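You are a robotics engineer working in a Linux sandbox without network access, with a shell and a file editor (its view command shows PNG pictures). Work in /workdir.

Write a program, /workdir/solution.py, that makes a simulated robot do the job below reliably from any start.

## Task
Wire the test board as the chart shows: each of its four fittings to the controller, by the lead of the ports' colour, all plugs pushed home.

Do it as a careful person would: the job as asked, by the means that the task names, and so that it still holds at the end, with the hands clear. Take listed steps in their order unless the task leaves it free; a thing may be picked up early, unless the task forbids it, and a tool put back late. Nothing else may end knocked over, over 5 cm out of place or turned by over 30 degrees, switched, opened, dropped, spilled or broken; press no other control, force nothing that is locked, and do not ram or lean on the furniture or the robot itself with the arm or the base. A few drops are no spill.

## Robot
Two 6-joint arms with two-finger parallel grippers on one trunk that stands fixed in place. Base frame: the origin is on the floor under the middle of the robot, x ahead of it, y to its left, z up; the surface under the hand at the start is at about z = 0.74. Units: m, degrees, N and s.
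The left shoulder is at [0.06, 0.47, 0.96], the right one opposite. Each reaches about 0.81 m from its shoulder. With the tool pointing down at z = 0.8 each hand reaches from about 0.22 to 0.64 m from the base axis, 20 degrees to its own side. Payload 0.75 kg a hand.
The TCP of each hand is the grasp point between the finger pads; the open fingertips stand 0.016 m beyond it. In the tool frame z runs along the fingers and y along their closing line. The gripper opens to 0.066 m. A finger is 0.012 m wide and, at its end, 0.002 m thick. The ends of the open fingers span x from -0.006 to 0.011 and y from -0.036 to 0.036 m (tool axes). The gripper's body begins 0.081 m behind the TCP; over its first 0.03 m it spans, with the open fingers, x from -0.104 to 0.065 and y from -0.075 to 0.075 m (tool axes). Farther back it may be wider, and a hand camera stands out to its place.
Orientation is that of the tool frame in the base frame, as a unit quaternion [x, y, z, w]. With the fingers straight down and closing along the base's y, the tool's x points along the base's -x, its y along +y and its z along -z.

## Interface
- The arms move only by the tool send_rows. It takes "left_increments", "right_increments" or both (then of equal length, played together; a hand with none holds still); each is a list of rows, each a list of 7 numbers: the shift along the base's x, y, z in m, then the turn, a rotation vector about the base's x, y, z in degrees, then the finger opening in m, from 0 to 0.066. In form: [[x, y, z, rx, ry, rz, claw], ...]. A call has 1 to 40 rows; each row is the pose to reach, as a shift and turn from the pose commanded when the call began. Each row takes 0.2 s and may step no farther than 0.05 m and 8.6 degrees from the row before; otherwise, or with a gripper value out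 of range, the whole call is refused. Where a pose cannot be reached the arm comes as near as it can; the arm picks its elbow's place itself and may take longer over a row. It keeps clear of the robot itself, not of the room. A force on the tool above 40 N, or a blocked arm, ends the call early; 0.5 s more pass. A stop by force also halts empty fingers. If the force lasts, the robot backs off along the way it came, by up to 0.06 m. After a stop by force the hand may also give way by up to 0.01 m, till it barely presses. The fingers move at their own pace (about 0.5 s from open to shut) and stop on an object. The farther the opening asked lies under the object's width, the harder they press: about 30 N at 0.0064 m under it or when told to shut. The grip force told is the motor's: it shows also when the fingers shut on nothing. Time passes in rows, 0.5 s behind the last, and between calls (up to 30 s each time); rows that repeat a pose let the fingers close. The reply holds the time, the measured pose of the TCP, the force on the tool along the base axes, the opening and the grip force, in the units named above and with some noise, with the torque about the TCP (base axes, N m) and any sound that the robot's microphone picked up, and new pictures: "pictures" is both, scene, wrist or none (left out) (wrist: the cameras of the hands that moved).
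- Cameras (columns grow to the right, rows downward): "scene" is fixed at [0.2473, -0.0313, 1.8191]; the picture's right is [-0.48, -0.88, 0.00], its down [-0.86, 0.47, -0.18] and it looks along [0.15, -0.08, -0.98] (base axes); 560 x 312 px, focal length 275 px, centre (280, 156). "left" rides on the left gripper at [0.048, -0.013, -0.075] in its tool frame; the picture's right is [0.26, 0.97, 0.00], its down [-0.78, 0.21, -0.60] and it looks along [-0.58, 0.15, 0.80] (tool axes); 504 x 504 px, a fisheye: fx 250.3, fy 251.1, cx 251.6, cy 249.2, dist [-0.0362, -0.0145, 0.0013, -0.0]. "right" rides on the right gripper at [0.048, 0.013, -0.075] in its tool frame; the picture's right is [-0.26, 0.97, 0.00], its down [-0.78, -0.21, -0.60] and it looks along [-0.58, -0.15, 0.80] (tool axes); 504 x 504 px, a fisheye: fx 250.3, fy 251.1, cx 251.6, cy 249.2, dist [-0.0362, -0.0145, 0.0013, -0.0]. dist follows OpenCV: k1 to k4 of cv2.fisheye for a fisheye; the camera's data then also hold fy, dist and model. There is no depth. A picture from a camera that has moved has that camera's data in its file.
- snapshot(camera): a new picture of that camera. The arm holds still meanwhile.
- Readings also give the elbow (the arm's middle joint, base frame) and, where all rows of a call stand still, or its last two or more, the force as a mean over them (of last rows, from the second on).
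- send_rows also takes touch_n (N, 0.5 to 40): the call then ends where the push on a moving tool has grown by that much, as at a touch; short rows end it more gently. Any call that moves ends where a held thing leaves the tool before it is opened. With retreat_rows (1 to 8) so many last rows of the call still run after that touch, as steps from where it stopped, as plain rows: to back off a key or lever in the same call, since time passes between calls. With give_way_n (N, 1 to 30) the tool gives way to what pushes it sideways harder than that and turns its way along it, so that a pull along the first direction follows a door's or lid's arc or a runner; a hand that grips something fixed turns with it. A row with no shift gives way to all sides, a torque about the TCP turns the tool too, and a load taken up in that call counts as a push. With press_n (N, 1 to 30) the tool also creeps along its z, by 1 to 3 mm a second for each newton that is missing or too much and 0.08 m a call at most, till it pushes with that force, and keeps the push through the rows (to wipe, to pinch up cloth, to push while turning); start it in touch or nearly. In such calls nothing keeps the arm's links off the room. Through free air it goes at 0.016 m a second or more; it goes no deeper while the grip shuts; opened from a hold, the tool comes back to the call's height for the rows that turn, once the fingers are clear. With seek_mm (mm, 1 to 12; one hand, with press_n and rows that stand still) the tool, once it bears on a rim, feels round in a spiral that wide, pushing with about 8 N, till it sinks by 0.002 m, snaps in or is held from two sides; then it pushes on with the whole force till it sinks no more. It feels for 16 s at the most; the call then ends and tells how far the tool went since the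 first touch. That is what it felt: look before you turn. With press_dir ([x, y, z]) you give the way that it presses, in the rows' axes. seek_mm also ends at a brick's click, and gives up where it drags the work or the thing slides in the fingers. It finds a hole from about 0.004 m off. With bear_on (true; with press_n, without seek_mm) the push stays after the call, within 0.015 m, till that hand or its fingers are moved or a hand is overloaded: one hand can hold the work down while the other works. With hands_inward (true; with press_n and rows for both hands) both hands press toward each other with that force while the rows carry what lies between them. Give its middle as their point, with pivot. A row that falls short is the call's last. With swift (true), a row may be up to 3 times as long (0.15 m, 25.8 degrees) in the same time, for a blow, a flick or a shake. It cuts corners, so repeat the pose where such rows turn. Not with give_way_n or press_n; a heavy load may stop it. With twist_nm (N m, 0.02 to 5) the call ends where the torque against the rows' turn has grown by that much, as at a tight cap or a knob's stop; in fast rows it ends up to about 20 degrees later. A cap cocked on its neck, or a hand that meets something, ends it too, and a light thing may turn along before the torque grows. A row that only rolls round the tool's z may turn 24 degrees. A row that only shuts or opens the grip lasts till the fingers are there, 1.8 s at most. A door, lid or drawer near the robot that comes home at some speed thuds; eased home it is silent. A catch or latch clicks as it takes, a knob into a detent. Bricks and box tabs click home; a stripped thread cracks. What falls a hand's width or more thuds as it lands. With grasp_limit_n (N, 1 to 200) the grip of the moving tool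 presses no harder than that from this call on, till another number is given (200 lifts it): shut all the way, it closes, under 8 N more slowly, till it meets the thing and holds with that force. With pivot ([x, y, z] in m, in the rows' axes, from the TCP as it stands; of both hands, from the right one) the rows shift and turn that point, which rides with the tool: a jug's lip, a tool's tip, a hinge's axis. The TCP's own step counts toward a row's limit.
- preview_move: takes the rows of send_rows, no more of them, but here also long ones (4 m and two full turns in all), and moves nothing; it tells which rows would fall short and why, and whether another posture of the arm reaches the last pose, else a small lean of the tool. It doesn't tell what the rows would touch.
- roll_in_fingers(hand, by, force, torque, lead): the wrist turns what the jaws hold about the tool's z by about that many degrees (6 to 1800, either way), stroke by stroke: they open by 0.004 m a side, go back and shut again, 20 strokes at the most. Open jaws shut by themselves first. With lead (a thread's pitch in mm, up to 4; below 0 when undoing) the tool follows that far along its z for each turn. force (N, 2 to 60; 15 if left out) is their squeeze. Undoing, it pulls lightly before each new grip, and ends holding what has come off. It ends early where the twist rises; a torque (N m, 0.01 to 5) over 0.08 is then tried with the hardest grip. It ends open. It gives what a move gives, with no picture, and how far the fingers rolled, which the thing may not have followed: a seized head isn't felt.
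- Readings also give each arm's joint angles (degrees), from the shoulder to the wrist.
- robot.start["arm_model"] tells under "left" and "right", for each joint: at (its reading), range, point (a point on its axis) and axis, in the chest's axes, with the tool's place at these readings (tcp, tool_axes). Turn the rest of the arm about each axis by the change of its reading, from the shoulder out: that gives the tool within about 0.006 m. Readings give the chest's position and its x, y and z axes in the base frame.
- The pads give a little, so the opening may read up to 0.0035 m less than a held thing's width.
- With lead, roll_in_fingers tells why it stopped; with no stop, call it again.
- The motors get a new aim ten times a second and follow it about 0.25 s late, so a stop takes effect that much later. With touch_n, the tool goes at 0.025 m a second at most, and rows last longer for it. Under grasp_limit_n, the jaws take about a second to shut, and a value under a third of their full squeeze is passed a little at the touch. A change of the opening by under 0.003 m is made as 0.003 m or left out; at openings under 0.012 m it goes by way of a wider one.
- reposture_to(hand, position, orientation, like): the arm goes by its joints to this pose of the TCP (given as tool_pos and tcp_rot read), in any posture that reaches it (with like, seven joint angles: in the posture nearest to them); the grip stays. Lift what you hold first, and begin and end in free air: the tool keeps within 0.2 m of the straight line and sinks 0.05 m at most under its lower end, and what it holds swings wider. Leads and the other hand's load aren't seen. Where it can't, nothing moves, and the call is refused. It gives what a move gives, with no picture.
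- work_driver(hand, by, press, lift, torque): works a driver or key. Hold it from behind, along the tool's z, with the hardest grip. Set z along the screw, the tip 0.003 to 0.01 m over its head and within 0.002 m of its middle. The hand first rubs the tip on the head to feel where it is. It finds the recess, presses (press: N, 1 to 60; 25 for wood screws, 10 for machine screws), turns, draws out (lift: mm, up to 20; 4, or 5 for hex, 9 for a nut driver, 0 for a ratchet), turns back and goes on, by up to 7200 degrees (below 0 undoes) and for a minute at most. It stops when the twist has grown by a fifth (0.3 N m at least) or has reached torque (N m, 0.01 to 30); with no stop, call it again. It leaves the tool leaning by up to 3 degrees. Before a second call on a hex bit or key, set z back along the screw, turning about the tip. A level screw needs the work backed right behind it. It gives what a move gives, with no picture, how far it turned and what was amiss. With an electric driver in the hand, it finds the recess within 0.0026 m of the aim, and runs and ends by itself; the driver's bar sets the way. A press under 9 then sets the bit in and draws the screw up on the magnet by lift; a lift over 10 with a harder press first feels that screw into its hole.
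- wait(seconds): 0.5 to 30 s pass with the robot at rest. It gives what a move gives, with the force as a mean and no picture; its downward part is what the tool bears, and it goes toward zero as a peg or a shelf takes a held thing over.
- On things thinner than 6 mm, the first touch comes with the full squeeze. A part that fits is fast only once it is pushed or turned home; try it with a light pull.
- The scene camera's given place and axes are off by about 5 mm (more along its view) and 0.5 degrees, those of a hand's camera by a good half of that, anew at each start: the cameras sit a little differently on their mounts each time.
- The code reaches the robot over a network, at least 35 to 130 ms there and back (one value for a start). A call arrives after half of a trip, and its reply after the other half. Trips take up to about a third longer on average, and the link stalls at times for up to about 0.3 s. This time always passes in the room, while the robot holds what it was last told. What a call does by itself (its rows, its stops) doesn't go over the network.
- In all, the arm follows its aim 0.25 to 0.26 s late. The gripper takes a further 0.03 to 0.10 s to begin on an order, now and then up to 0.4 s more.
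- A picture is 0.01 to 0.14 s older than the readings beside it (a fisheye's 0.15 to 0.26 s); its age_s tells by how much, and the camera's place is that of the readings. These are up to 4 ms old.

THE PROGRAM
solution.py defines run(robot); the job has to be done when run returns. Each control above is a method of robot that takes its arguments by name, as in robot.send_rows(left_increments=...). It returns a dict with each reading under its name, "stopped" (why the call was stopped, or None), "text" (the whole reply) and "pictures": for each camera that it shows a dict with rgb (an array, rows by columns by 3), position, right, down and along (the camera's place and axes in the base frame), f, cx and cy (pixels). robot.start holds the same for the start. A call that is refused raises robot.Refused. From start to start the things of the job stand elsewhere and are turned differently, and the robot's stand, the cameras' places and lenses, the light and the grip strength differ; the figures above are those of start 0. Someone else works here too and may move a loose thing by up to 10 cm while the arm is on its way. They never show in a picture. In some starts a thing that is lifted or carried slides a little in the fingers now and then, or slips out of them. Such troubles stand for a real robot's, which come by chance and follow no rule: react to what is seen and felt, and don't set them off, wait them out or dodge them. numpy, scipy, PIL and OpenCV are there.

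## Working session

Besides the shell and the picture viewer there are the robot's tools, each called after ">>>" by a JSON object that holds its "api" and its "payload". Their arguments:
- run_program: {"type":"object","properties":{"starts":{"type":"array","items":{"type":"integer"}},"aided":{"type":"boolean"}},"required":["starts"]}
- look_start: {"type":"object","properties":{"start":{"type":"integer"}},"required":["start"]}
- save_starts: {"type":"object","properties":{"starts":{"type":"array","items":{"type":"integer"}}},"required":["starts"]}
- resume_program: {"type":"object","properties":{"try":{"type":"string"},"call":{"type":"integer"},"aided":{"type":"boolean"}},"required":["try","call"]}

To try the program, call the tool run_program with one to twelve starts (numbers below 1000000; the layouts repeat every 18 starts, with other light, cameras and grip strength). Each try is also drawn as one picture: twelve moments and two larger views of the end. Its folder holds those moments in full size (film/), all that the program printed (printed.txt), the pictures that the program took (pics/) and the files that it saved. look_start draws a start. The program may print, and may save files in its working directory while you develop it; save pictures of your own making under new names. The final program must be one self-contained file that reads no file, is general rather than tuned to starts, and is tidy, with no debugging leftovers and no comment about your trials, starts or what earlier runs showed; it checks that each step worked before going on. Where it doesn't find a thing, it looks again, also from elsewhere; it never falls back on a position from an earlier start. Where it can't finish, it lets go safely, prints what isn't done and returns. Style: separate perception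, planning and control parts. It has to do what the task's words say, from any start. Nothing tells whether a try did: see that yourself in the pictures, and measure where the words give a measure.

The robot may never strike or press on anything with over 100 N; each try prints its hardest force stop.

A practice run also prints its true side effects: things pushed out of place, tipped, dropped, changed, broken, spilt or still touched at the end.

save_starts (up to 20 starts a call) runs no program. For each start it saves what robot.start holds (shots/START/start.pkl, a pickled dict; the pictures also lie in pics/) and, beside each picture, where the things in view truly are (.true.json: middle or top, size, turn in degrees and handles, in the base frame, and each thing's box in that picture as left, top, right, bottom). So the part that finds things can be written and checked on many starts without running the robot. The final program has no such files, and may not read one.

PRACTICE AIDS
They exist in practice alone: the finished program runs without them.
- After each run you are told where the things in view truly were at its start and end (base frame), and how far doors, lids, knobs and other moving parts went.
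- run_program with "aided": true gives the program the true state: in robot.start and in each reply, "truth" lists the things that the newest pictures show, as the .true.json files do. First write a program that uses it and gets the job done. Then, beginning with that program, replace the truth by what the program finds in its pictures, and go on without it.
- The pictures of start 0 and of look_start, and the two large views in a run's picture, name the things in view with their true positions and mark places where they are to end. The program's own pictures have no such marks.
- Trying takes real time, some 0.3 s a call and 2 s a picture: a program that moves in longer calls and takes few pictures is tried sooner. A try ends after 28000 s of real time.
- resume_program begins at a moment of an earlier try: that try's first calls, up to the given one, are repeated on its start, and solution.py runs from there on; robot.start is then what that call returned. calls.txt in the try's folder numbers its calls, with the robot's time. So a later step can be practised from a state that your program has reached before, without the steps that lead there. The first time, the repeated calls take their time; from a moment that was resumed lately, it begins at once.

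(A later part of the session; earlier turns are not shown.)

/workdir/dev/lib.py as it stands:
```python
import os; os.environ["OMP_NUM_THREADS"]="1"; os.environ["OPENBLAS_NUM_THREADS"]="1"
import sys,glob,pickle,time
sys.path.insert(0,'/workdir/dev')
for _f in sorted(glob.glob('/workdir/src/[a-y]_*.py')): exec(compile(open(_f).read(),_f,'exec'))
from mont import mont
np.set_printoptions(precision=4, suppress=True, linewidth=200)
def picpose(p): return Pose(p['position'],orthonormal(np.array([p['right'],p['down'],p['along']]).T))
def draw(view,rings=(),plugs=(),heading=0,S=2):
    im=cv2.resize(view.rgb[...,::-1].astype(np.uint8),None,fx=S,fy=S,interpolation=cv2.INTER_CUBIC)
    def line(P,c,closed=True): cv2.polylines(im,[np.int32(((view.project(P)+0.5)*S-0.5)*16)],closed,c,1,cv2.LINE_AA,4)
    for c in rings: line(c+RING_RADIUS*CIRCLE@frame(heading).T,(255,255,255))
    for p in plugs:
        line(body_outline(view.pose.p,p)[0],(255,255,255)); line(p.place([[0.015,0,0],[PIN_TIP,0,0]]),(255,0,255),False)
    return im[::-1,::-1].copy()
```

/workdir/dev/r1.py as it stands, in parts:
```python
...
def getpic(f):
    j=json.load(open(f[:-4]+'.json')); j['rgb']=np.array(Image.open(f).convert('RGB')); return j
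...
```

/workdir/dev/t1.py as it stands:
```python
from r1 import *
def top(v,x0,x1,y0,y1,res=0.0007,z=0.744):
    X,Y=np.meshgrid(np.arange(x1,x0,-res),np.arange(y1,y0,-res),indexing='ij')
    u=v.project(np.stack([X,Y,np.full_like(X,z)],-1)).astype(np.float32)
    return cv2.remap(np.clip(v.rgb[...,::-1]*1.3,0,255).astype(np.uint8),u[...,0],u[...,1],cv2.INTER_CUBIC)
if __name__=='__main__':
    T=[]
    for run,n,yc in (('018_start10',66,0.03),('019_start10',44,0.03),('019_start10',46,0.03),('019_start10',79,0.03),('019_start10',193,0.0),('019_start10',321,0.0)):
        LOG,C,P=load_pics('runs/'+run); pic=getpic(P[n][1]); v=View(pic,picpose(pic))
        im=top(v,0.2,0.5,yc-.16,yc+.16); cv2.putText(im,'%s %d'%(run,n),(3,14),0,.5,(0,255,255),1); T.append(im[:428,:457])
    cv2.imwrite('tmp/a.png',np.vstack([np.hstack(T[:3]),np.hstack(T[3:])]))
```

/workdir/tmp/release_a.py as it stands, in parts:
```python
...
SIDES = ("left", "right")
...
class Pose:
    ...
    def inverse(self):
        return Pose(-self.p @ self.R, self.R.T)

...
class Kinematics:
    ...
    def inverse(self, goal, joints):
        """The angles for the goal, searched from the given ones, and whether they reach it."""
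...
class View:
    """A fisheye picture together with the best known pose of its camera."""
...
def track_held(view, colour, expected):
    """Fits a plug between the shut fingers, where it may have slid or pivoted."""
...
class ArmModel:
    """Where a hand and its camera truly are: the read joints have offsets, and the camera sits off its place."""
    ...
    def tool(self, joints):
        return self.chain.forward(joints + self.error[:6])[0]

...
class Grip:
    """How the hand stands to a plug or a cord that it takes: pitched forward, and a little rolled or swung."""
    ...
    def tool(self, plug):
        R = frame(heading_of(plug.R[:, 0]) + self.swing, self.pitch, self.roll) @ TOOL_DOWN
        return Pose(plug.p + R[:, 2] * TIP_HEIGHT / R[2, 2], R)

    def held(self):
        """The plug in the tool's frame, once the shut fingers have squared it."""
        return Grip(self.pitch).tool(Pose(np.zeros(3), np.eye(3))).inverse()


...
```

View /workdir/tmp/a.png

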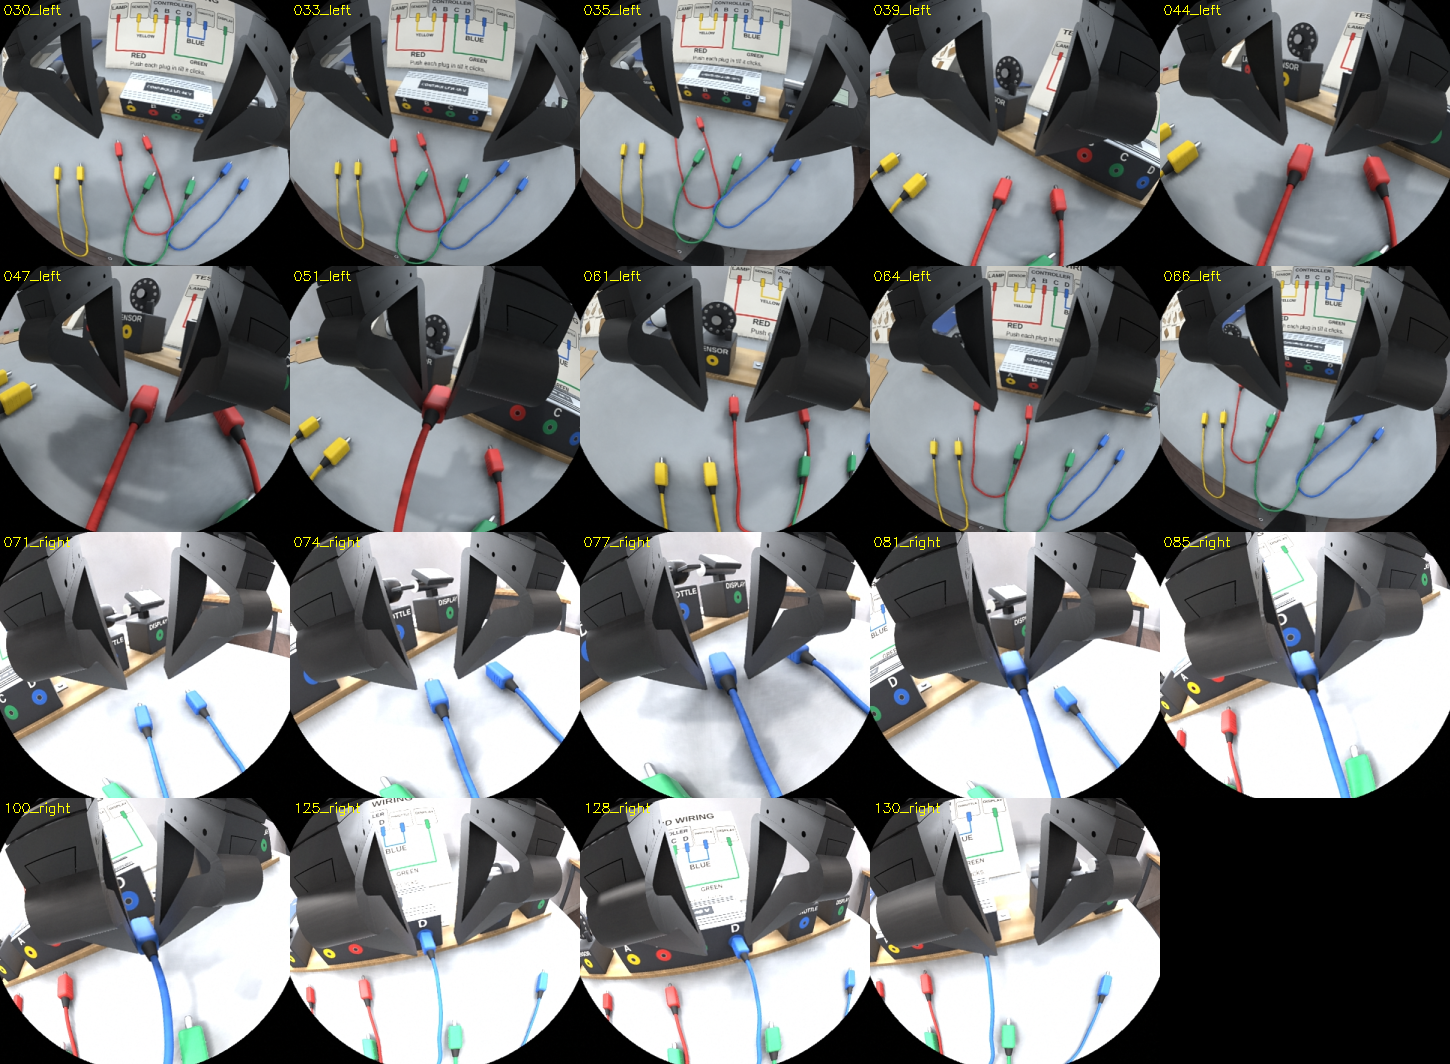

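```bash
cd /workdir; ls shots | sort -n | tr '\n' ' '; cat > dev/h1.py <<'E'
from r1 import *
for n in ('071','077','125','128','130'):
    pic=getpic(f'runs/031_start105/pics/{n}_right.png'); v=View(pic,picpose(pic)); rgb=pic['rgb']
    h,s,val=np.moveaxis(v.hsv,-1,0)
    print(n,'clipped',(rgb.min(-1)>=250).mean().round(2),'wb',(rgb[250,250]/v.rgb[250,250]))
    m=(s>0.3)&(val>0.7)&(h>170)&(h<260)
    print('  hue pct',np.percentile(h[m],[1,10,25,50,75,90]).round(), 'rgb at low hue',np.median(rgb[m&(h<207)],axis=0))
E
python3 dev/h1.py
```

```text
0 1 2 3 4 5 6 7 8 9 10 11 12 13 14 15 16 17 071 clipped 0.26 wb [0.991  0.9918 1.0152]
  hue pct [194. 196. 200. 206. 215. 219.] rgb at low hue [129. 208. 255.]
077 clipped 0.09 wb [0.979  0.9938 1.026 ]
  hue pct [201. 209. 216. 219. 220. 220.] rgb at low hue [152. 211. 255.]
125 clipped 0.33 wb [1.     0.9926 1.0079]
  hue pct [170. 180. 192. 198. 208. 214.] rgb at low hue [130. 217. 254.]
128 clipped 0.26 wb [0.9962 0.9922 1.012 ]
  hue pct [189. 197. 202. 208. 214. 218.] rgb at low hue [117. 201. 255.]
130 clipped 0.29 wb [0.9985 0.9926 1.0096]
  hue pct [195. 197. 203. 207. 212. 218.] rgb at low hue [116. 197. 254.]
```

>>> {"api": "save_starts", "payload": {"starts": [200,201,202,203,204,205,206,207,208,209,210,211,212,213,214,215,216,217,218,105]}}

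```text
shots/200: start.pkl, pics/000_scene.true.json, pics/000_right.true.json, pics/000_left.true.json
shots/201: start.pkl, pics/000_scene.true.json, pics/000_right.true.json, pics/000_left.true.json
shots/202: start.pkl, pics/000_scene.true.json, pics/000_right.true.json, pics/000_left.true.json
shots/203: start.pkl, pics/000_scene.true.json, pics/000_right.true.json, pics/000_left.true.json
shots/204: start.pkl, pics/000_scene.true.json, pics/000_right.true.json, pics/000_left.true.json
shots/205: start.pkl, pics/000_scene.true.json, pics/000_right.true.json, pics/000_left.true.json
shots/206: start.pkl, pics/000_scene.true.json, pics/000_right.true.json, pics/000_left.true.json
shots/207: start.pkl, pics/000_scene.true.json, pics/000_right.true.json, pics/000_left.true.json
shots/208: start.pkl, pics/000_scene.true.json, pics/000_right.true.json, pics/000_left.true.json
shots/209: start.pkl, pics/000_scene.true.json, pics/000_right.true.json, pics/000_left.true.json
shots/210: start.pkl, pics/000_scene.true.json, pics/000_right.true.json, pics/000_left.true.json
shots/211: start.pkl, pics/000_scene.true.json, pics/000_right.true.json, pics/000_left.true.json
shots/212: start.pkl, pics/000_scene.true.json, pics/000_right.true.json, pics/000_left.true.json
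shots/213: start.pkl, pics/000_scene.true.json, pics/000_right.true.json, pics/000_left.true.json
shots/214: start.pkl, pics/000_scene.true.json, pics/000_right.true.json, pics/000_left.true.json
shots/215: start.pkl, pics/000_scene.true.json, pics/000_right.true.json, pics/000_left.true.json
shots/216: start.pkl, pics/000_scene.true.json, pics/000_right.true.json, pics/000_left.true.json
shots/217: start.pkl, pics/000_scene.true.json, pics/000_right.true.json, pics/000_left.true.json
shots/218: start.pkl, pics/000_scene.true.json, pics/000_right.true.json, pics/000_left.true.json
shots/105: start.pkl, pics/000_scene.true.json, pics/000_right.true.json, pics/000_left.true.json
```

>>> {"api": "save_starts", "payload": {"starts": [219,220,221,222,223,224,225,226,227,228,229,230,231,232,233,234,235,236,237,238]}}

```text
shots/219: start.pkl, pics/000_scene.true.json, pics/000_right.true.json, pics/000_left.true.json
shots/220: start.pkl, pics/000_scene.true.json, pics/000_right.true.json, pics/000_left.true.json
shots/221: start.pkl, pics/000_scene.true.json, pics/000_right.true.json, pics/000_left.true.json
shots/222: start.pkl, pics/000_scene.true.json, pics/000_right.true.json, pics/000_left.true.json
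shots/223: start.pkl, pics/000_scene.true.json, pics/000_right.true.json, pics/000_left.true.json
shots/224: start.pkl, pics/000_scene.true.json, pics/000_right.true.json, pics/000_left.true.json
shots/225: start.pkl, pics/000_scene.true.json, pics/000_right.true.json, pics/000_left.true.json
shots/226: start.pkl, pics/000_scene.true.json, pics/000_right.true.json, pics/000_left.true.json
shots/227: start.pkl, pics/000_scene.true.json, pics/000_right.true.json, pics/000_left.true.json
shots/228: start.pkl, pics/000_scene.true.json, pics/000_right.true.json, pics/000_left.true.json
shots/229: start.pkl, pics/000_scene.true.json, pics/000_right.true.json, pics/000_left.true.json
shots/230: start.pkl, pics/000_scene.true.json, pics/000_right.true.json, pics/000_left.true.json
shots/231: start.pkl, pics/000_scene.true.json, pics/000_right.true.json, pics/000_left.true.json
shots/232: start.pkl, pics/000_scene.true.json, pics/000_right.true.json, pics/000_left.true.json
shots/233: start.pkl, pics/000_scene.true.json, pics/000_right.true.json, pics/000_left.true.json
shots/234: start.pkl, pics/000_scene.true.json, pics/000_right.true.json, pics/000_left.true.json
shots/235: start.pkl, pics/000_scene.true.json, pics/000_right.true.json, pics/000_left.true.json
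shots/236: start.pkl, pics/000_scene.true.json, pics/000_right.true.json, pics/000_left.true.json
shots/237: start.pkl, pics/000_scene.true.json, pics/000_right.true.json, pics/000_left.true.json
shots/238: start.pkl, pics/000_scene.true.json, pics/000_right.true.json, pics/000_left.true.json
```

>>> {"api": "save_starts", "payload": {"starts": [239,240,241,242,243,244,245,246,247,248,249,250,251,252,253,254,255,256,257,258]}}

```text
shots/239: start.pkl, pics/000_scene.true.json, pics/000_right.true.json, pics/000_left.true.json
shots/240: start.pkl, pics/000_scene.true.json, pics/000_right.true.json, pics/000_left.true.json
shots/241: start.pkl, pics/000_scene.true.json, pics/000_right.true.json, pics/000_left.true.json
shots/242: start.pkl, pics/000_scene.true.json, pics/000_right.true.json, pics/000_left.true.json
shots/243: start.pkl, pics/000_scene.true.json, pics/000_right.true.json, pics/000_left.true.json
shots/244: start.pkl, pics/000_scene.true.json, pics/000_right.true.json, pics/000_left.true.json
shots/245: start.pkl, pics/000_scene.true.json, pics/000_right.true.json, pics/000_left.true.json
shots/246: start.pkl, pics/000_scene.true.json, pics/000_right.true.json, pics/000_left.true.json
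shots/247: start.pkl, pics/000_scene.true.json, pics/000_right.true.json, pics/000_left.true.json
shots/248: start.pkl, pics/000_scene.true.json, pics/000_right.true.json, pics/000_left.true.json
shots/249: start.pkl, pics/000_scene.true.json, pics/000_right.true.json, pics/000_left.true.json
shots/250: start.pkl, pics/000_scene.true.json, pics/000_right.true.json, pics/000_left.true.json
shots/251: start.pkl, pics/000_scene.true.json, pics/000_right.true.json, pics/000_left.true.json
shots/252: start.pkl, pics/000_scene.true.json, pics/000_right.true.json, pics/000_left.true.json
shots/253: start.pkl, pics/000_scene.true.json, pics/000_right.true.json, pics/000_left.true.json
shots/254: start.pkl, pics/000_scene.true.json, pics/000_right.true.json, pics/000_left.true.json
shots/255: start.pkl, pics/000_scene.true.json, pics/000_right.true.json, pics/000_left.true.json
shots/256: start.pkl, pics/000_scene.true.json, pics/000_right.true.json, pics/000_left.true.json
shots/257: start.pkl, pics/000_scene.true.json, pics/000_right.true.json, pics/000_left.true.json
shots/258: start.pkl, pics/000_scene.true.json, pics/000_right.true.json, pics/000_left.true.json
```

>>> {"api": "save_starts", "payload": {"starts": [259,260,261,262,263,264,265,266,267,268,269,270,271,272,273,274,275,276,277,278]}}

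```text
shots/259: start.pkl, pics/000_scene.true.json, pics/000_right.true.json, pics/000_left.true.json
shots/260: start.pkl, pics/000_scene.true.json, pics/000_right.true.json, pics/000_left.true.json
shots/261: start.pkl, pics/000_scene.true.json, pics/000_right.true.json, pics/000_left.true.json
shots/262: start.pkl, pics/000_scene.true.json, pics/000_right.true.json, pics/000_left.true.json
shots/263: start.pkl, pics/000_scene.true.json, pics/000_right.true.json, pics/000_left.true.json
shots/264: start.pkl, pics/000_scene.true.json, pics/000_right.true.json, pics/000_left.true.json
shots/265: start.pkl, pics/000_scene.true.json, pics/000_right.true.json, pics/000_left.true.json
shots/266: start.pkl, pics/000_scene.true.json, pics/000_right.true.json, pics/000_left.true.json
shots/267: start.pkl, pics/000_scene.true.json, pics/000_right.true.json, pics/000_left.true.json
shots/268: start.pkl, pics/000_scene.true.json, pics/000_right.true.json, pics/000_left.true.json
shots/269: start.pkl, pics/000_scene.true.json, pics/000_right.true.json, pics/000_left.true.json
shots/270: start.pkl, pics/000_scene.true.json, pics/000_right.true.json, pics/000_left.true.json
shots/271: start.pkl, pics/000_scene.true.json, pics/000_right.true.json, pics/000_left.true.json
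shots/272: start.pkl, pics/000_scene.true.json, pics/000_right.true.json, pics/000_left.true.json
shots/273: start.pkl, pics/000_scene.true.json, pics/000_right.true.json, pics/000_left.true.json
shots/274: start.pkl, pics/000_scene.true.json, pics/000_right.true.json, pics/000_left.true.json
shots/275: start.pkl, pics/000_scene.true.json, pics/000_right.true.json, pics/000_left.true.json
shots/276: start.pkl, pics/000_scene.true.json, pics/000_right.true.json, pics/000_left.true.json
shots/277: start.pkl, pics/000_scene.true.json, pics/000_right.true.json, pics/000_left.true.json
shots/278: start.pkl, pics/000_scene.true.json, pics/000_right.true.json, pics/000_left.true.json
```

>>> {"api": "save_starts", "payload": {"starts": [279,280,281,282,283,284,285,286,287,288,289,290,291,292,293,294,295,296,297,298]}}

```text
shots/279: start.pkl, pics/000_scene.true.json, pics/000_right.true.json, pics/000_left.true.json
shots/280: start.pkl, pics/000_scene.true.json, pics/000_right.true.json, pics/000_left.true.json
shots/281: start.pkl, pics/000_scene.true.json, pics/000_right.true.json, pics/000_left.true.json
shots/282: start.pkl, pics/000_scene.true.json, pics/000_right.true.json, pics/000_left.true.json
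shots/283: start.pkl, pics/000_scene.true.json, pics/000_right.true.json, pics/000_left.true.json
shots/284: start.pkl, pics/000_scene.true.json, pics/000_right.true.json, pics/000_left.true.json
shots/285: start.pkl, pics/000_scene.true.json, pics/000_right.true.json, pics/000_left.true.json
shots/286: start.pkl, pics/000_scene.true.json, pics/000_right.true.json, pics/000_left.true.json
shots/287: start.pkl, pics/000_scene.true.json, pics/000_right.true.json, pics/000_left.true.json
shots/288: start.pkl, pics/000_scene.true.json, pics/000_right.true.json, pics/000_left.true.json
shots/289: start.pkl, pics/000_scene.true.json, pics/000_right.true.json, pics/000_left.true.json
shots/290: start.pkl, pics/000_scene.true.json, pics/000_right.true.json, pics/000_left.true.json
shots/291: start.pkl, pics/000_scene.true.json, pics/000_right.true.json, pics/000_left.true.json
shots/292: start.pkl, pics/000_scene.true.json, pics/000_right.true.json, pics/000_left.true.json
shots/293: start.pkl, pics/000_scene.true.json, pics/000_right.true.json, pics/000_left.true.json
shots/294: start.pkl, pics/000_scene.true.json, pics/000_right.true.json, pics/000_left.true.json
shots/295: start.pkl, pics/000_scene.true.json, pics/000_right.true.json, pics/000_left.true.json
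shots/296: start.pkl, pics/000_scene.true.json, pics/000_right.true.json, pics/000_left.true.json
shots/297: start.pkl, pics/000_scene.true.json, pics/000_right.true.json, pics/000_left.true.json
shots/298: start.pkl, pics/000_scene.true.json, pics/000_right.true.json, pics/000_left.true.json
```

```bash
cd /workdir; cat > dev/h2.py <<'E'
from r1 import *
rows=[]
files=[(int(d.split('/')[-1]),d) for d in glob.glob('shots/*')]
seen={s for s,_ in files}
for d in glob.glob('runs/*'):
    s=int(d.split('start')[1])
    if s not in seen and os.path.exists(d+'/pics/000_left.png'): seen.add(s); files.append((s,d))
for s,d in sorted(files):
    for side in SIDES:
        rgb=np.array(Image.open(f'{d}/pics/000_{side}.png').convert('RGB')).astype(float)
        patch=rgb[130:230,170:330].reshape(-1,3); m=np.median(patch,0)
        g=rgb.mean(-1); hp=g-cv2.GaussianBlur(g,(0,0),1.0); noise=1.48*np.median(np.abs(hp[130:230,170:330]))
        rows.append((s,side[0],m.mean(),m[0]/m.mean(),m[2]/m.mean(),m[1]/m.mean(),noise,np.percentile(np.abs(hp),99.5)/np.percentile(g,90),d))
pickle.dump(rows,open('tmp/expo.pkl','wb'))
for k,name in ((2,'bright'),(3,'r'),(4,'b'),(5,'g'),(6,'noise'),(7,'sharp')):
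    r=sorted(rows,key=lambda r:r[k]); print(name,len(r),'median %.2f'%r[len(r)//2][k],'\n  low',' '.join('%d%s:%.2f'%(x[0],x[1],x[k]) for x in r[:8]),'\n  high',' '.join('%d%s:%.2f'%(x[0],x[1],x[k]) for x in r[::-1][:14]))
E
python3 dev/h2.py
```

```text
bright 310 median 143.67 
  low 219l:84.67 257r:99.00 34l:102.33 296l:105.33 211l:106.33 246r:107.67 237l:109.33 280r:109.67 
  high 105r:255.00 103r:202.67 1l:201.00 4r:198.00 266r:197.00 226r:191.00 219r:183.33 290l:182.33 261r:181.67 105l:180.00 241r:179.67 259r:179.00 267r:176.33 286r:175.67
r 310 median 0.97 
  low 226l:0.84 263r:0.89 212l:0.89 230l:0.89 69r:0.90 41r:0.90 278r:0.90 230r:0.90 
  high 296l:1.11 219l:1.11 264r:1.11 237r:1.10 201l:1.09 246l:1.09 255l:1.09 58r:1.09 232l:1.08 225l:1.08 237l:1.08 16l:1.07 250l:1.07 279l:1.07
b 310 median 1.03 
  low 219l:0.84 296l:0.85 201l:0.86 255l:0.87 264r:0.88 237l:0.88 225l:0.90 246l:0.91 
  high 226l:1.14 263r:1.12 293r:1.11 41r:1.11 231r:1.11 278r:1.11 212l:1.10 242l:1.10 47r:1.10 69r:1.10 226r:1.09 230l:1.09 11r:1.09 10r:1.09
g 310 median 1.00 
  low 290l:0.97 288r:0.97 65l:0.98 47l:0.98 47r:0.98 232r:0.98 45r:0.98 250r:0.98 
  high 219l:1.05 201l:1.04 237l:1.04 255l:1.04 296l:1.03 273l:1.03 34l:1.03 70l:1.02 226l:1.02 40l:1.02 12r:1.02 3l:1.02 225r:1.02 295l:1.02
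noise 310 median 1.17 
  low 105r:0.46 247r:0.50 103r:0.51 222l:0.54 48l:0.55 105l:0.56 28l:0.58 2l:0.59 
  high 257r:2.83 102r:2.43 225r:2.37 220l:2.23 239r:2.21 206l:2.20 230r:2.16 203r:2.15 288r:2.11 221l:2.11 262r:2.07 7l:2.07 293r:2.06 270l:2.06
sharp 310 median 0.16 
  low 210r:0.07 216l:0.07 276r:0.07 293l:0.07 65r:0.08 69r:0.08 57r:0.08 245l:0.08 
  high 292l:0.34 279l:0.33 16l:0.31 246l:0.30 265r:0.29 229l:0.28 212l:0.28 213l:0.28 222l:0.28 61l:0.28 207l:0.28 65l:0.28 106r:0.28 59r:0.28
```

```bash
cd /workdir; for r in "022 10" "022 28" "023 10" "024 28" "027 64"; do python3 dev/s.py $r | cut -c1-210 | head -14 | sed -E 's/KNOT@[0-9]+/K/g; s/@[0-9]+//g'; done; cat dev/t2.py dev/t7.py
```

```text
022_start10 29 OVER(red green) OVER(red blue) OVER(green blue) END(8 r-2,-32 r27,-32 y-23,-32 y-25,-3) ## 
022_start28 29 OVER(red green) OVER(red blue) OVER(green blue) END(8 r-2,-32 r27,-32 y-23,-32 y-25,-3) ## 
023_start10 469 K(rg 4 -2 -2 16) 
  50 g433,-33,-2>-19 r30 c6~ LAY([0.388, -0.006, 0.747] -0.227 6.16) h? h? h K(rg 3 -2 -1 4) 
  75 r453,12,38>32 r30 c7~ LAY([0.388, -0.143, 0.747] -0.17 6.723) h K(rg 2 -1 -1 0) 
  97 y403,222,-3>82 l15 c1 +15 y:-0.8 K(rg 2 -1 -1 0) 
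  137 y409,277,45>198 l25 c0 +15 y:1.2 K(rg 2 -1 -1 0) 
  178 g424,-91,-14>-292 r25 c0 TRACKED(green 0.716) +15 g:0.6 h K(rg 3 1 0 0) 
  216 g361,-63,55>-17 r20 c2~ DRAW(green 5.2 11.8 0.04 10) LAY([0.389, -0.117, 0.747] -0.01 1.898) h K(rg 1 1 0 0) 
  239 r429,-165,42>34 r20 c5 +12 r:-1.3 NOTRACE(('red', 'green')) 
  275 b467,-144,-16>-66 r25 c0 +12 b:-0.8 NOTRACE(('red', 'green')) 
  312 b419,-219,-26>-182 r25 c0 +15 b:0.5 NOTRACE(('red', 'green')) 
  348 r468,50,-17>309 l25 c0 DRAW(red 7.4 2.0 0.064 20) CORDW(0.003) LAY([0.414, 0.147, 0.747] 0.066 0.89) h K(rg 0 0 0 0) 
  371 r410,158,11>309 l25 c0 +15 r:-0.4 K(rg 0 0 0 0) 
  409 g393,-120,54>-16 r20 c2 TRACKED(green 0.0) MOVED(green) K(rg 0 0 0 0) 
  415 g326,-83,91>-16 r25 c1 +15 g:-0.8 r:-1.4 g:-0.4 b:-0.8 b:0.3 g:0.0 r:-0.6 y:0.9 y:-1.0 END(8 ) ## 
024_start28 503 K(rg 4 -2 -2 16) K(rb 0 0 0 0) K(gb 0 0 0 0) 
  28 g431,-34,-1>-19 r30 c6~ LAY([0.386, -0.006, 0.747] -0.333 6.28) h? h K(rg 3 -2 -1 4) 
  52 r445,7,15>30 r30 c6~ TRACKED(red 1.0) LAY([0.386, -0.144, 0.747] -0.319 6.05) h K(rg 2 -1 -1 0) 
  75 y400,223,-4>83 l15 c1 +15 y:-0.5 K(rg 2 -1 -1 0) 
  115 y409,278,45>198 l25 c0 +12 y:-0.7 K(rg 2 -1 -1 0) 
  154 g414,-85,-9>-292 r25 c0 +15 g:-0.2 h K(rg 3 1 0 0) 
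  193 g362,-49,55>-17 r20 c2~ DRAW(green 5.0 7.4 0.04 10) LAY([0.389, -0.117, 0.747] -0.023 1.98) h K(rg 3 1 0 0) 
  216 r361,-18,68>309 l10 c6~ TRACKED(red 0.0) MOVED(red) K(rg 3 1 0 0) 
  224 g390,-115,24>-17 r20 c6~ LAY([0.435, -0.092, 0.747] -0.038 5.71) h K(rg 3 1 0 0) 
  245 r422,-170,41>33 r20 c6 TRACKED(red 0.0) MOVED(red) K(rg 3 1 0 0) 
  251 r470,-180,5>33 r25 c2 +15 r:0.4 NOTRACE(('red', 'green')) 
  288 b420,-221,-28>-182 r25 c0 +15 b:-0.9 NOTRACE(('red', 'green')) 
  324 g427,-63,54>-17 r20 c4~ LAY([0.414, -0.23, 0.747] -0.041 2.636) h NOTRACE(('red', 'green')) 
  346 b456,-116,-2>-67 r25 c0 +18 b:-0.7 NOTRACE(('red', 'green')) 
027_start64 747 K(rg 4 -2 -2 16) K(rb 0 0 0 0) K(gb 0 0 0 0) 
  28 g432,-31,-2>-17 r30 c6~ LAY([0.388, -0.016, 0.747] -0.2) h? h K(rg 3 -2 -1 4) 
  52 r454,14,38>34 r30 c7~ LAY([0.359, 0.034, 0.747] -0.041) h? h K(rg 4 -1 -1 4) 
  76 y402,224,-2>84 l15 c1 +15 y:-1.6 NOTRACE(('red', 'green')) 
  113 y410,277,46>199 l25 c0 DROP(3 6) SETBACK(yellow plug slipped out of fingers) h NOTRACE(('red', 'green')) 
  137 g398,-81,-1>-290 r25 c0 +15 g:-0.5 h? h? h NOTRACE(('red', 'green')) 
  181 g383,-48,46>-16 r20 c2~ LAY([0.414, -0.103, 0.747] 0.035) h NOTRACE(('red', 'green')) 
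  204 r334,-75,85>310 r20 c6~ DRAW(red 7.4 1.5 0.04 10) CORDW(0.002) LAY([0.359, 0.035, 0.747] 0.049) h? h K(rg 2 -1 -1 4) 
  226 r429,-80,39>35 r20 c7~ TRACKED(red 0.809) DRAW(red 5.2 5.1 0.042 20) CORDW(0.003) LAY([0.39, -0.178, 0.747] 0.072) h K(rg 2 -1 -1 4) 
  247 r394,-168,18>35 r20 c6~ DRAW(red 6.4 2.8 0.04 10) CORDW(0.003) LAY([0.39, -0.24, 0.747] 0.099) h? h K(rg 1 0 -1 4) 
  269 g412,-198,34>-15 r20 c7~ DRAW(green 3.4 1.1 0.046 10) CORDW(0.001) LAY([0.36, -0.115, 0.747] 0.078) h K(rg 1 0 -1 0) 
  289 g351,-98,49>-15 r10 c5~ LAY([0.39, -0.015, 0.747] 0.1) h K(rg 1 0 -1 0) 
  312 b471,-164,-11>-65 r25 c0 +15 b:-0.4 K(rg 1 0 -1 0) 
  349 b467,-228,-19>-180 r25 c0 DROP(3 5) SETBACK(blue plug slipped out of fingers) h K(rg 1 0 -1 0) 
from t1 import *
d='runs/'+sys.argv[1]; LOG,C,P=load_pics(d); M=[e for e in LOG if e['tag']=='map']; b,models,_=restore(d,M[-1]); T=[]; yc=float(sys.argv[2])
for n in map(int,sys.argv[3:]):
    v=calview(P,n,models); im=top(v,0.2,0.52,yc-.17,yc+.17); cv2.putText(im,'%d'%n,(3,14),0,.5,(0,255,255),1); T.append(im[:457,:485])
while len(T)%3: T.append(T[0]*0)
cv2.imwrite('tmp/a.png',np.vstack([np.hstack(T[i:i+3]) for i in range(0,len(T),3)]))
from t1 import *
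def show(p): return '%d,%d'%(p.p[0]*1000,p.p[1]*1000)
def state(d,n):
    LOG,C,P=load_pics(d); M=[e for e in LOG if e['tag']=='map' and e['n']<=n]; b,models,loose=restore(d,M[-1]); leads=[Lead.of(b,loose,c) for c in COLOURS]; TG=[]
    for e in LOG:
        if e['tag']!='KNOT' or not (M[-2]['n'] if len(M)>1 else 0)<e['n']<=M[-1]['n']: continue
        v=calview(P,e['n'],models); cs=[next(c for c in COLOURS if c[0]==k) for k in e['a'][0]]; L=[leads[COLOURS.index(c)] for c in cs]; R=[trace_lead(v,c,l.ends) for c,l in zip(cs,L)]
        TG.append(Tangle.of(L,R,first_on_top(v,cs,R)))
    return b,models,loose,leads,TG
if __name__=='__main__':
    b,models,loose,leads,TG=state('runs/023_start16',87)
    print([(show(p),b.ports.index(q)) for p,q in rank_transfers(leads,TG)])
    plug,port=rank_transfers(leads,TG)[0]
    after=[l.steps.get((plug,port),l) for l in leads]
    y=leads[0].loose[0]; print([round(sum(l.cover(p) for l in after),1) for p in leads[0].loose])
    S=rate_spots(b,leads,y,leads[0].port_for(y),after,0.02)
    for c,s in S[:14]:
        t=TG[0]; a=t.moved(y,s)
        print(show(s),round(c,1),round(t.spot_cost(y,s),1),a.counts,a.cost, round(best_grips(models['left'],b,s,[20])[0][0],1))
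```

```bash
cd /workdir; cat dev/t1.py | head -30; grep -E "KNOT" runs/024_start28/notes.txt | head -9; python3 dev/t2.py 024_start28 -0.06 24 52 75 193 216 245
```

```text
from r1 import *
def top(v,x0,x1,y0,y1,res=0.0007,z=0.744):
    X,Y=np.meshgrid(np.arange(x1,x0,-res),np.arange(y1,y0,-res),indexing='ij')
    u=v.project(np.stack([X,Y,np.full_like(X,z)],-1)).astype(np.float32)
    return cv2.remap(np.clip(v.rgb[...,::-1]*1.3,0,255).astype(np.uint8),u[...,0],u[...,1],cv2.INTER_CUBIC)
if __name__=='__main__':
    T=[]
    for run,n,yc in (('018_start10',66,0.03),('019_start10',44,0.03),('019_start10',46,0.03),('019_start10',79,0.03),('019_start10',193,0.0),('019_start10',321,0.0)):
        LOG,C,P=load_pics('runs/'+run); pic=getpic(P[n][1]); v=View(pic,picpose(pic))
        im=top(v,0.2,0.5,yc-.16,yc+.16); cv2.putText(im,'%s %d'%(run,n),(3,14),0,.5,(0,255,255),1); T.append(im[:428,:457])
    cv2.imwrite('tmp/a.png',np.vstack([np.hstack(T[:3]),np.hstack(T[3:])]))
24 KNOT rg 4 -2 -2 16 
26 KNOT rb 0 0 0 0 
28 KNOT gb 0 0 0 0 
52 KNOT rg 3 -2 -1 4 
75 KNOT rg 2 -1 -1 0 
115 KNOT rg 2 -1 -1 0 
154 KNOT rg 2 -1 -1 0 
193 KNOT rg 3 1 0 0 
216 KNOT rg 3 1 0 0 
```

View /workdir/tmp/a.png

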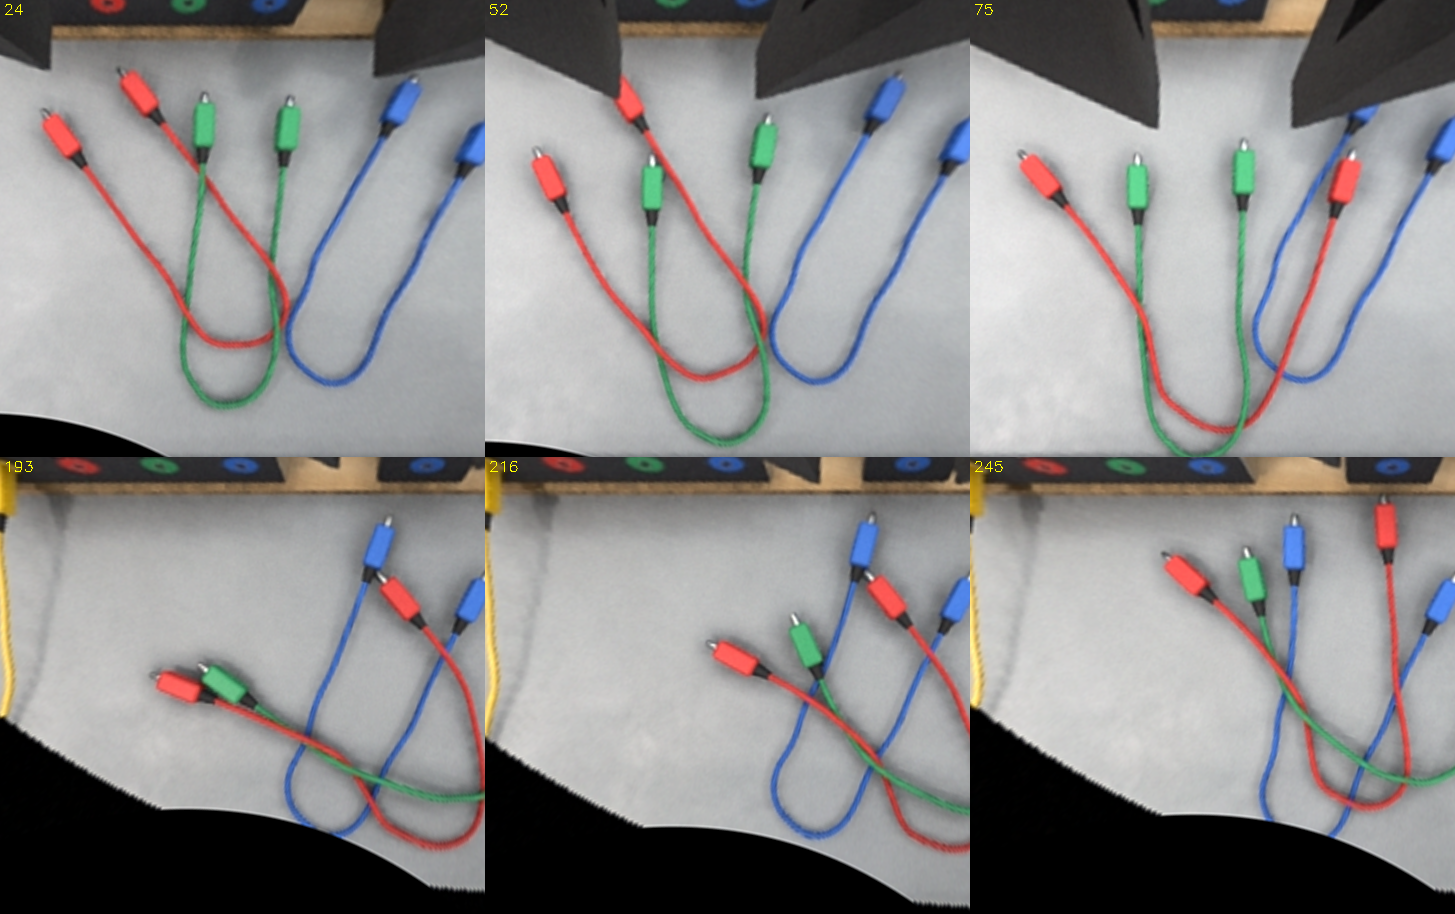

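```bash
cd /workdir; cat > dev/h3.py <<'E'
from r1 import *
d='runs/031_start100'
S=dict(pickle.load(open('shots/10/start.pkl','rb')))
m=ArmModel(S,'right')
ims=[]
for n in ('042','045','049'):
    pic=getpic(f'{d}/pics/{n}_right.png'); v=View(pic,picpose(pic)); tool=v.pose@m.mount.inverse()
    best=[]
    for pitch in (30,):
        p,s=track_held(v,'green',tool@Grip(pitch).held()); print(n,tool.p,s,(Grip(pitch).held().inverse()@tool.inverse()@p).p*1000)
    im=draw(v,plugs=[p] if n=='049' else [],S=3); ims.append(im[750:1350,500:1050])
    ims.append(cv2.resize((v.masks['green']*255)[::-1,::-1],None,fx=3,fy=3,interpolation=0)[750:1350,500:1050,None].repeat(3,2))
cv2.imwrite('tmp/a.png',np.vstack([np.hstack(ims[::2]),np.hstack(ims[1::2])]))
E
python3 dev/h3.py; sed -n 34,58p runs/031_start100/calls.txt | tr '\n' ';'
```

```text
042 [ 0.4255 -0.0452  0.7723] 0.0 [ 0.  0. -0.]
045 [ 0.4268 -0.0417  0.7579] 0.9230769230769231 [ 0.9286 -2.1751 -6.2252]
049 [ 0.416  -0.0391  0.8141] 0.734375 [ 2.21   -6.3803 -6.6707]
34 59.7 s send_rows;35 59.7 s snapshot;36 61.6 s send_rows;37 63.0 s send_rows;38 63.1 s snapshot;39 64.8 s send_rows;40 66.3 s send_rows;41 66.4 s snapshot;42 67.7 s send_rows;43 70.1 s send_rows;44 71.7 s send_rows;45 73.5 s send_rows;46 75.1 s send_rows;47 77.1 s send_rows;48 77.1 s snapshot;49 79.3 s send_rows;50 79.4 s snapshot;51 82.3 s send_rows;52 82.4 s snapshot;53 86.6 s send_rows;54 86.7 s snapshot;55 92.2 s send_rows;56 93.4 s send_rows;57 93.5 s snapshot;58 96.2 s send_rows;
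```

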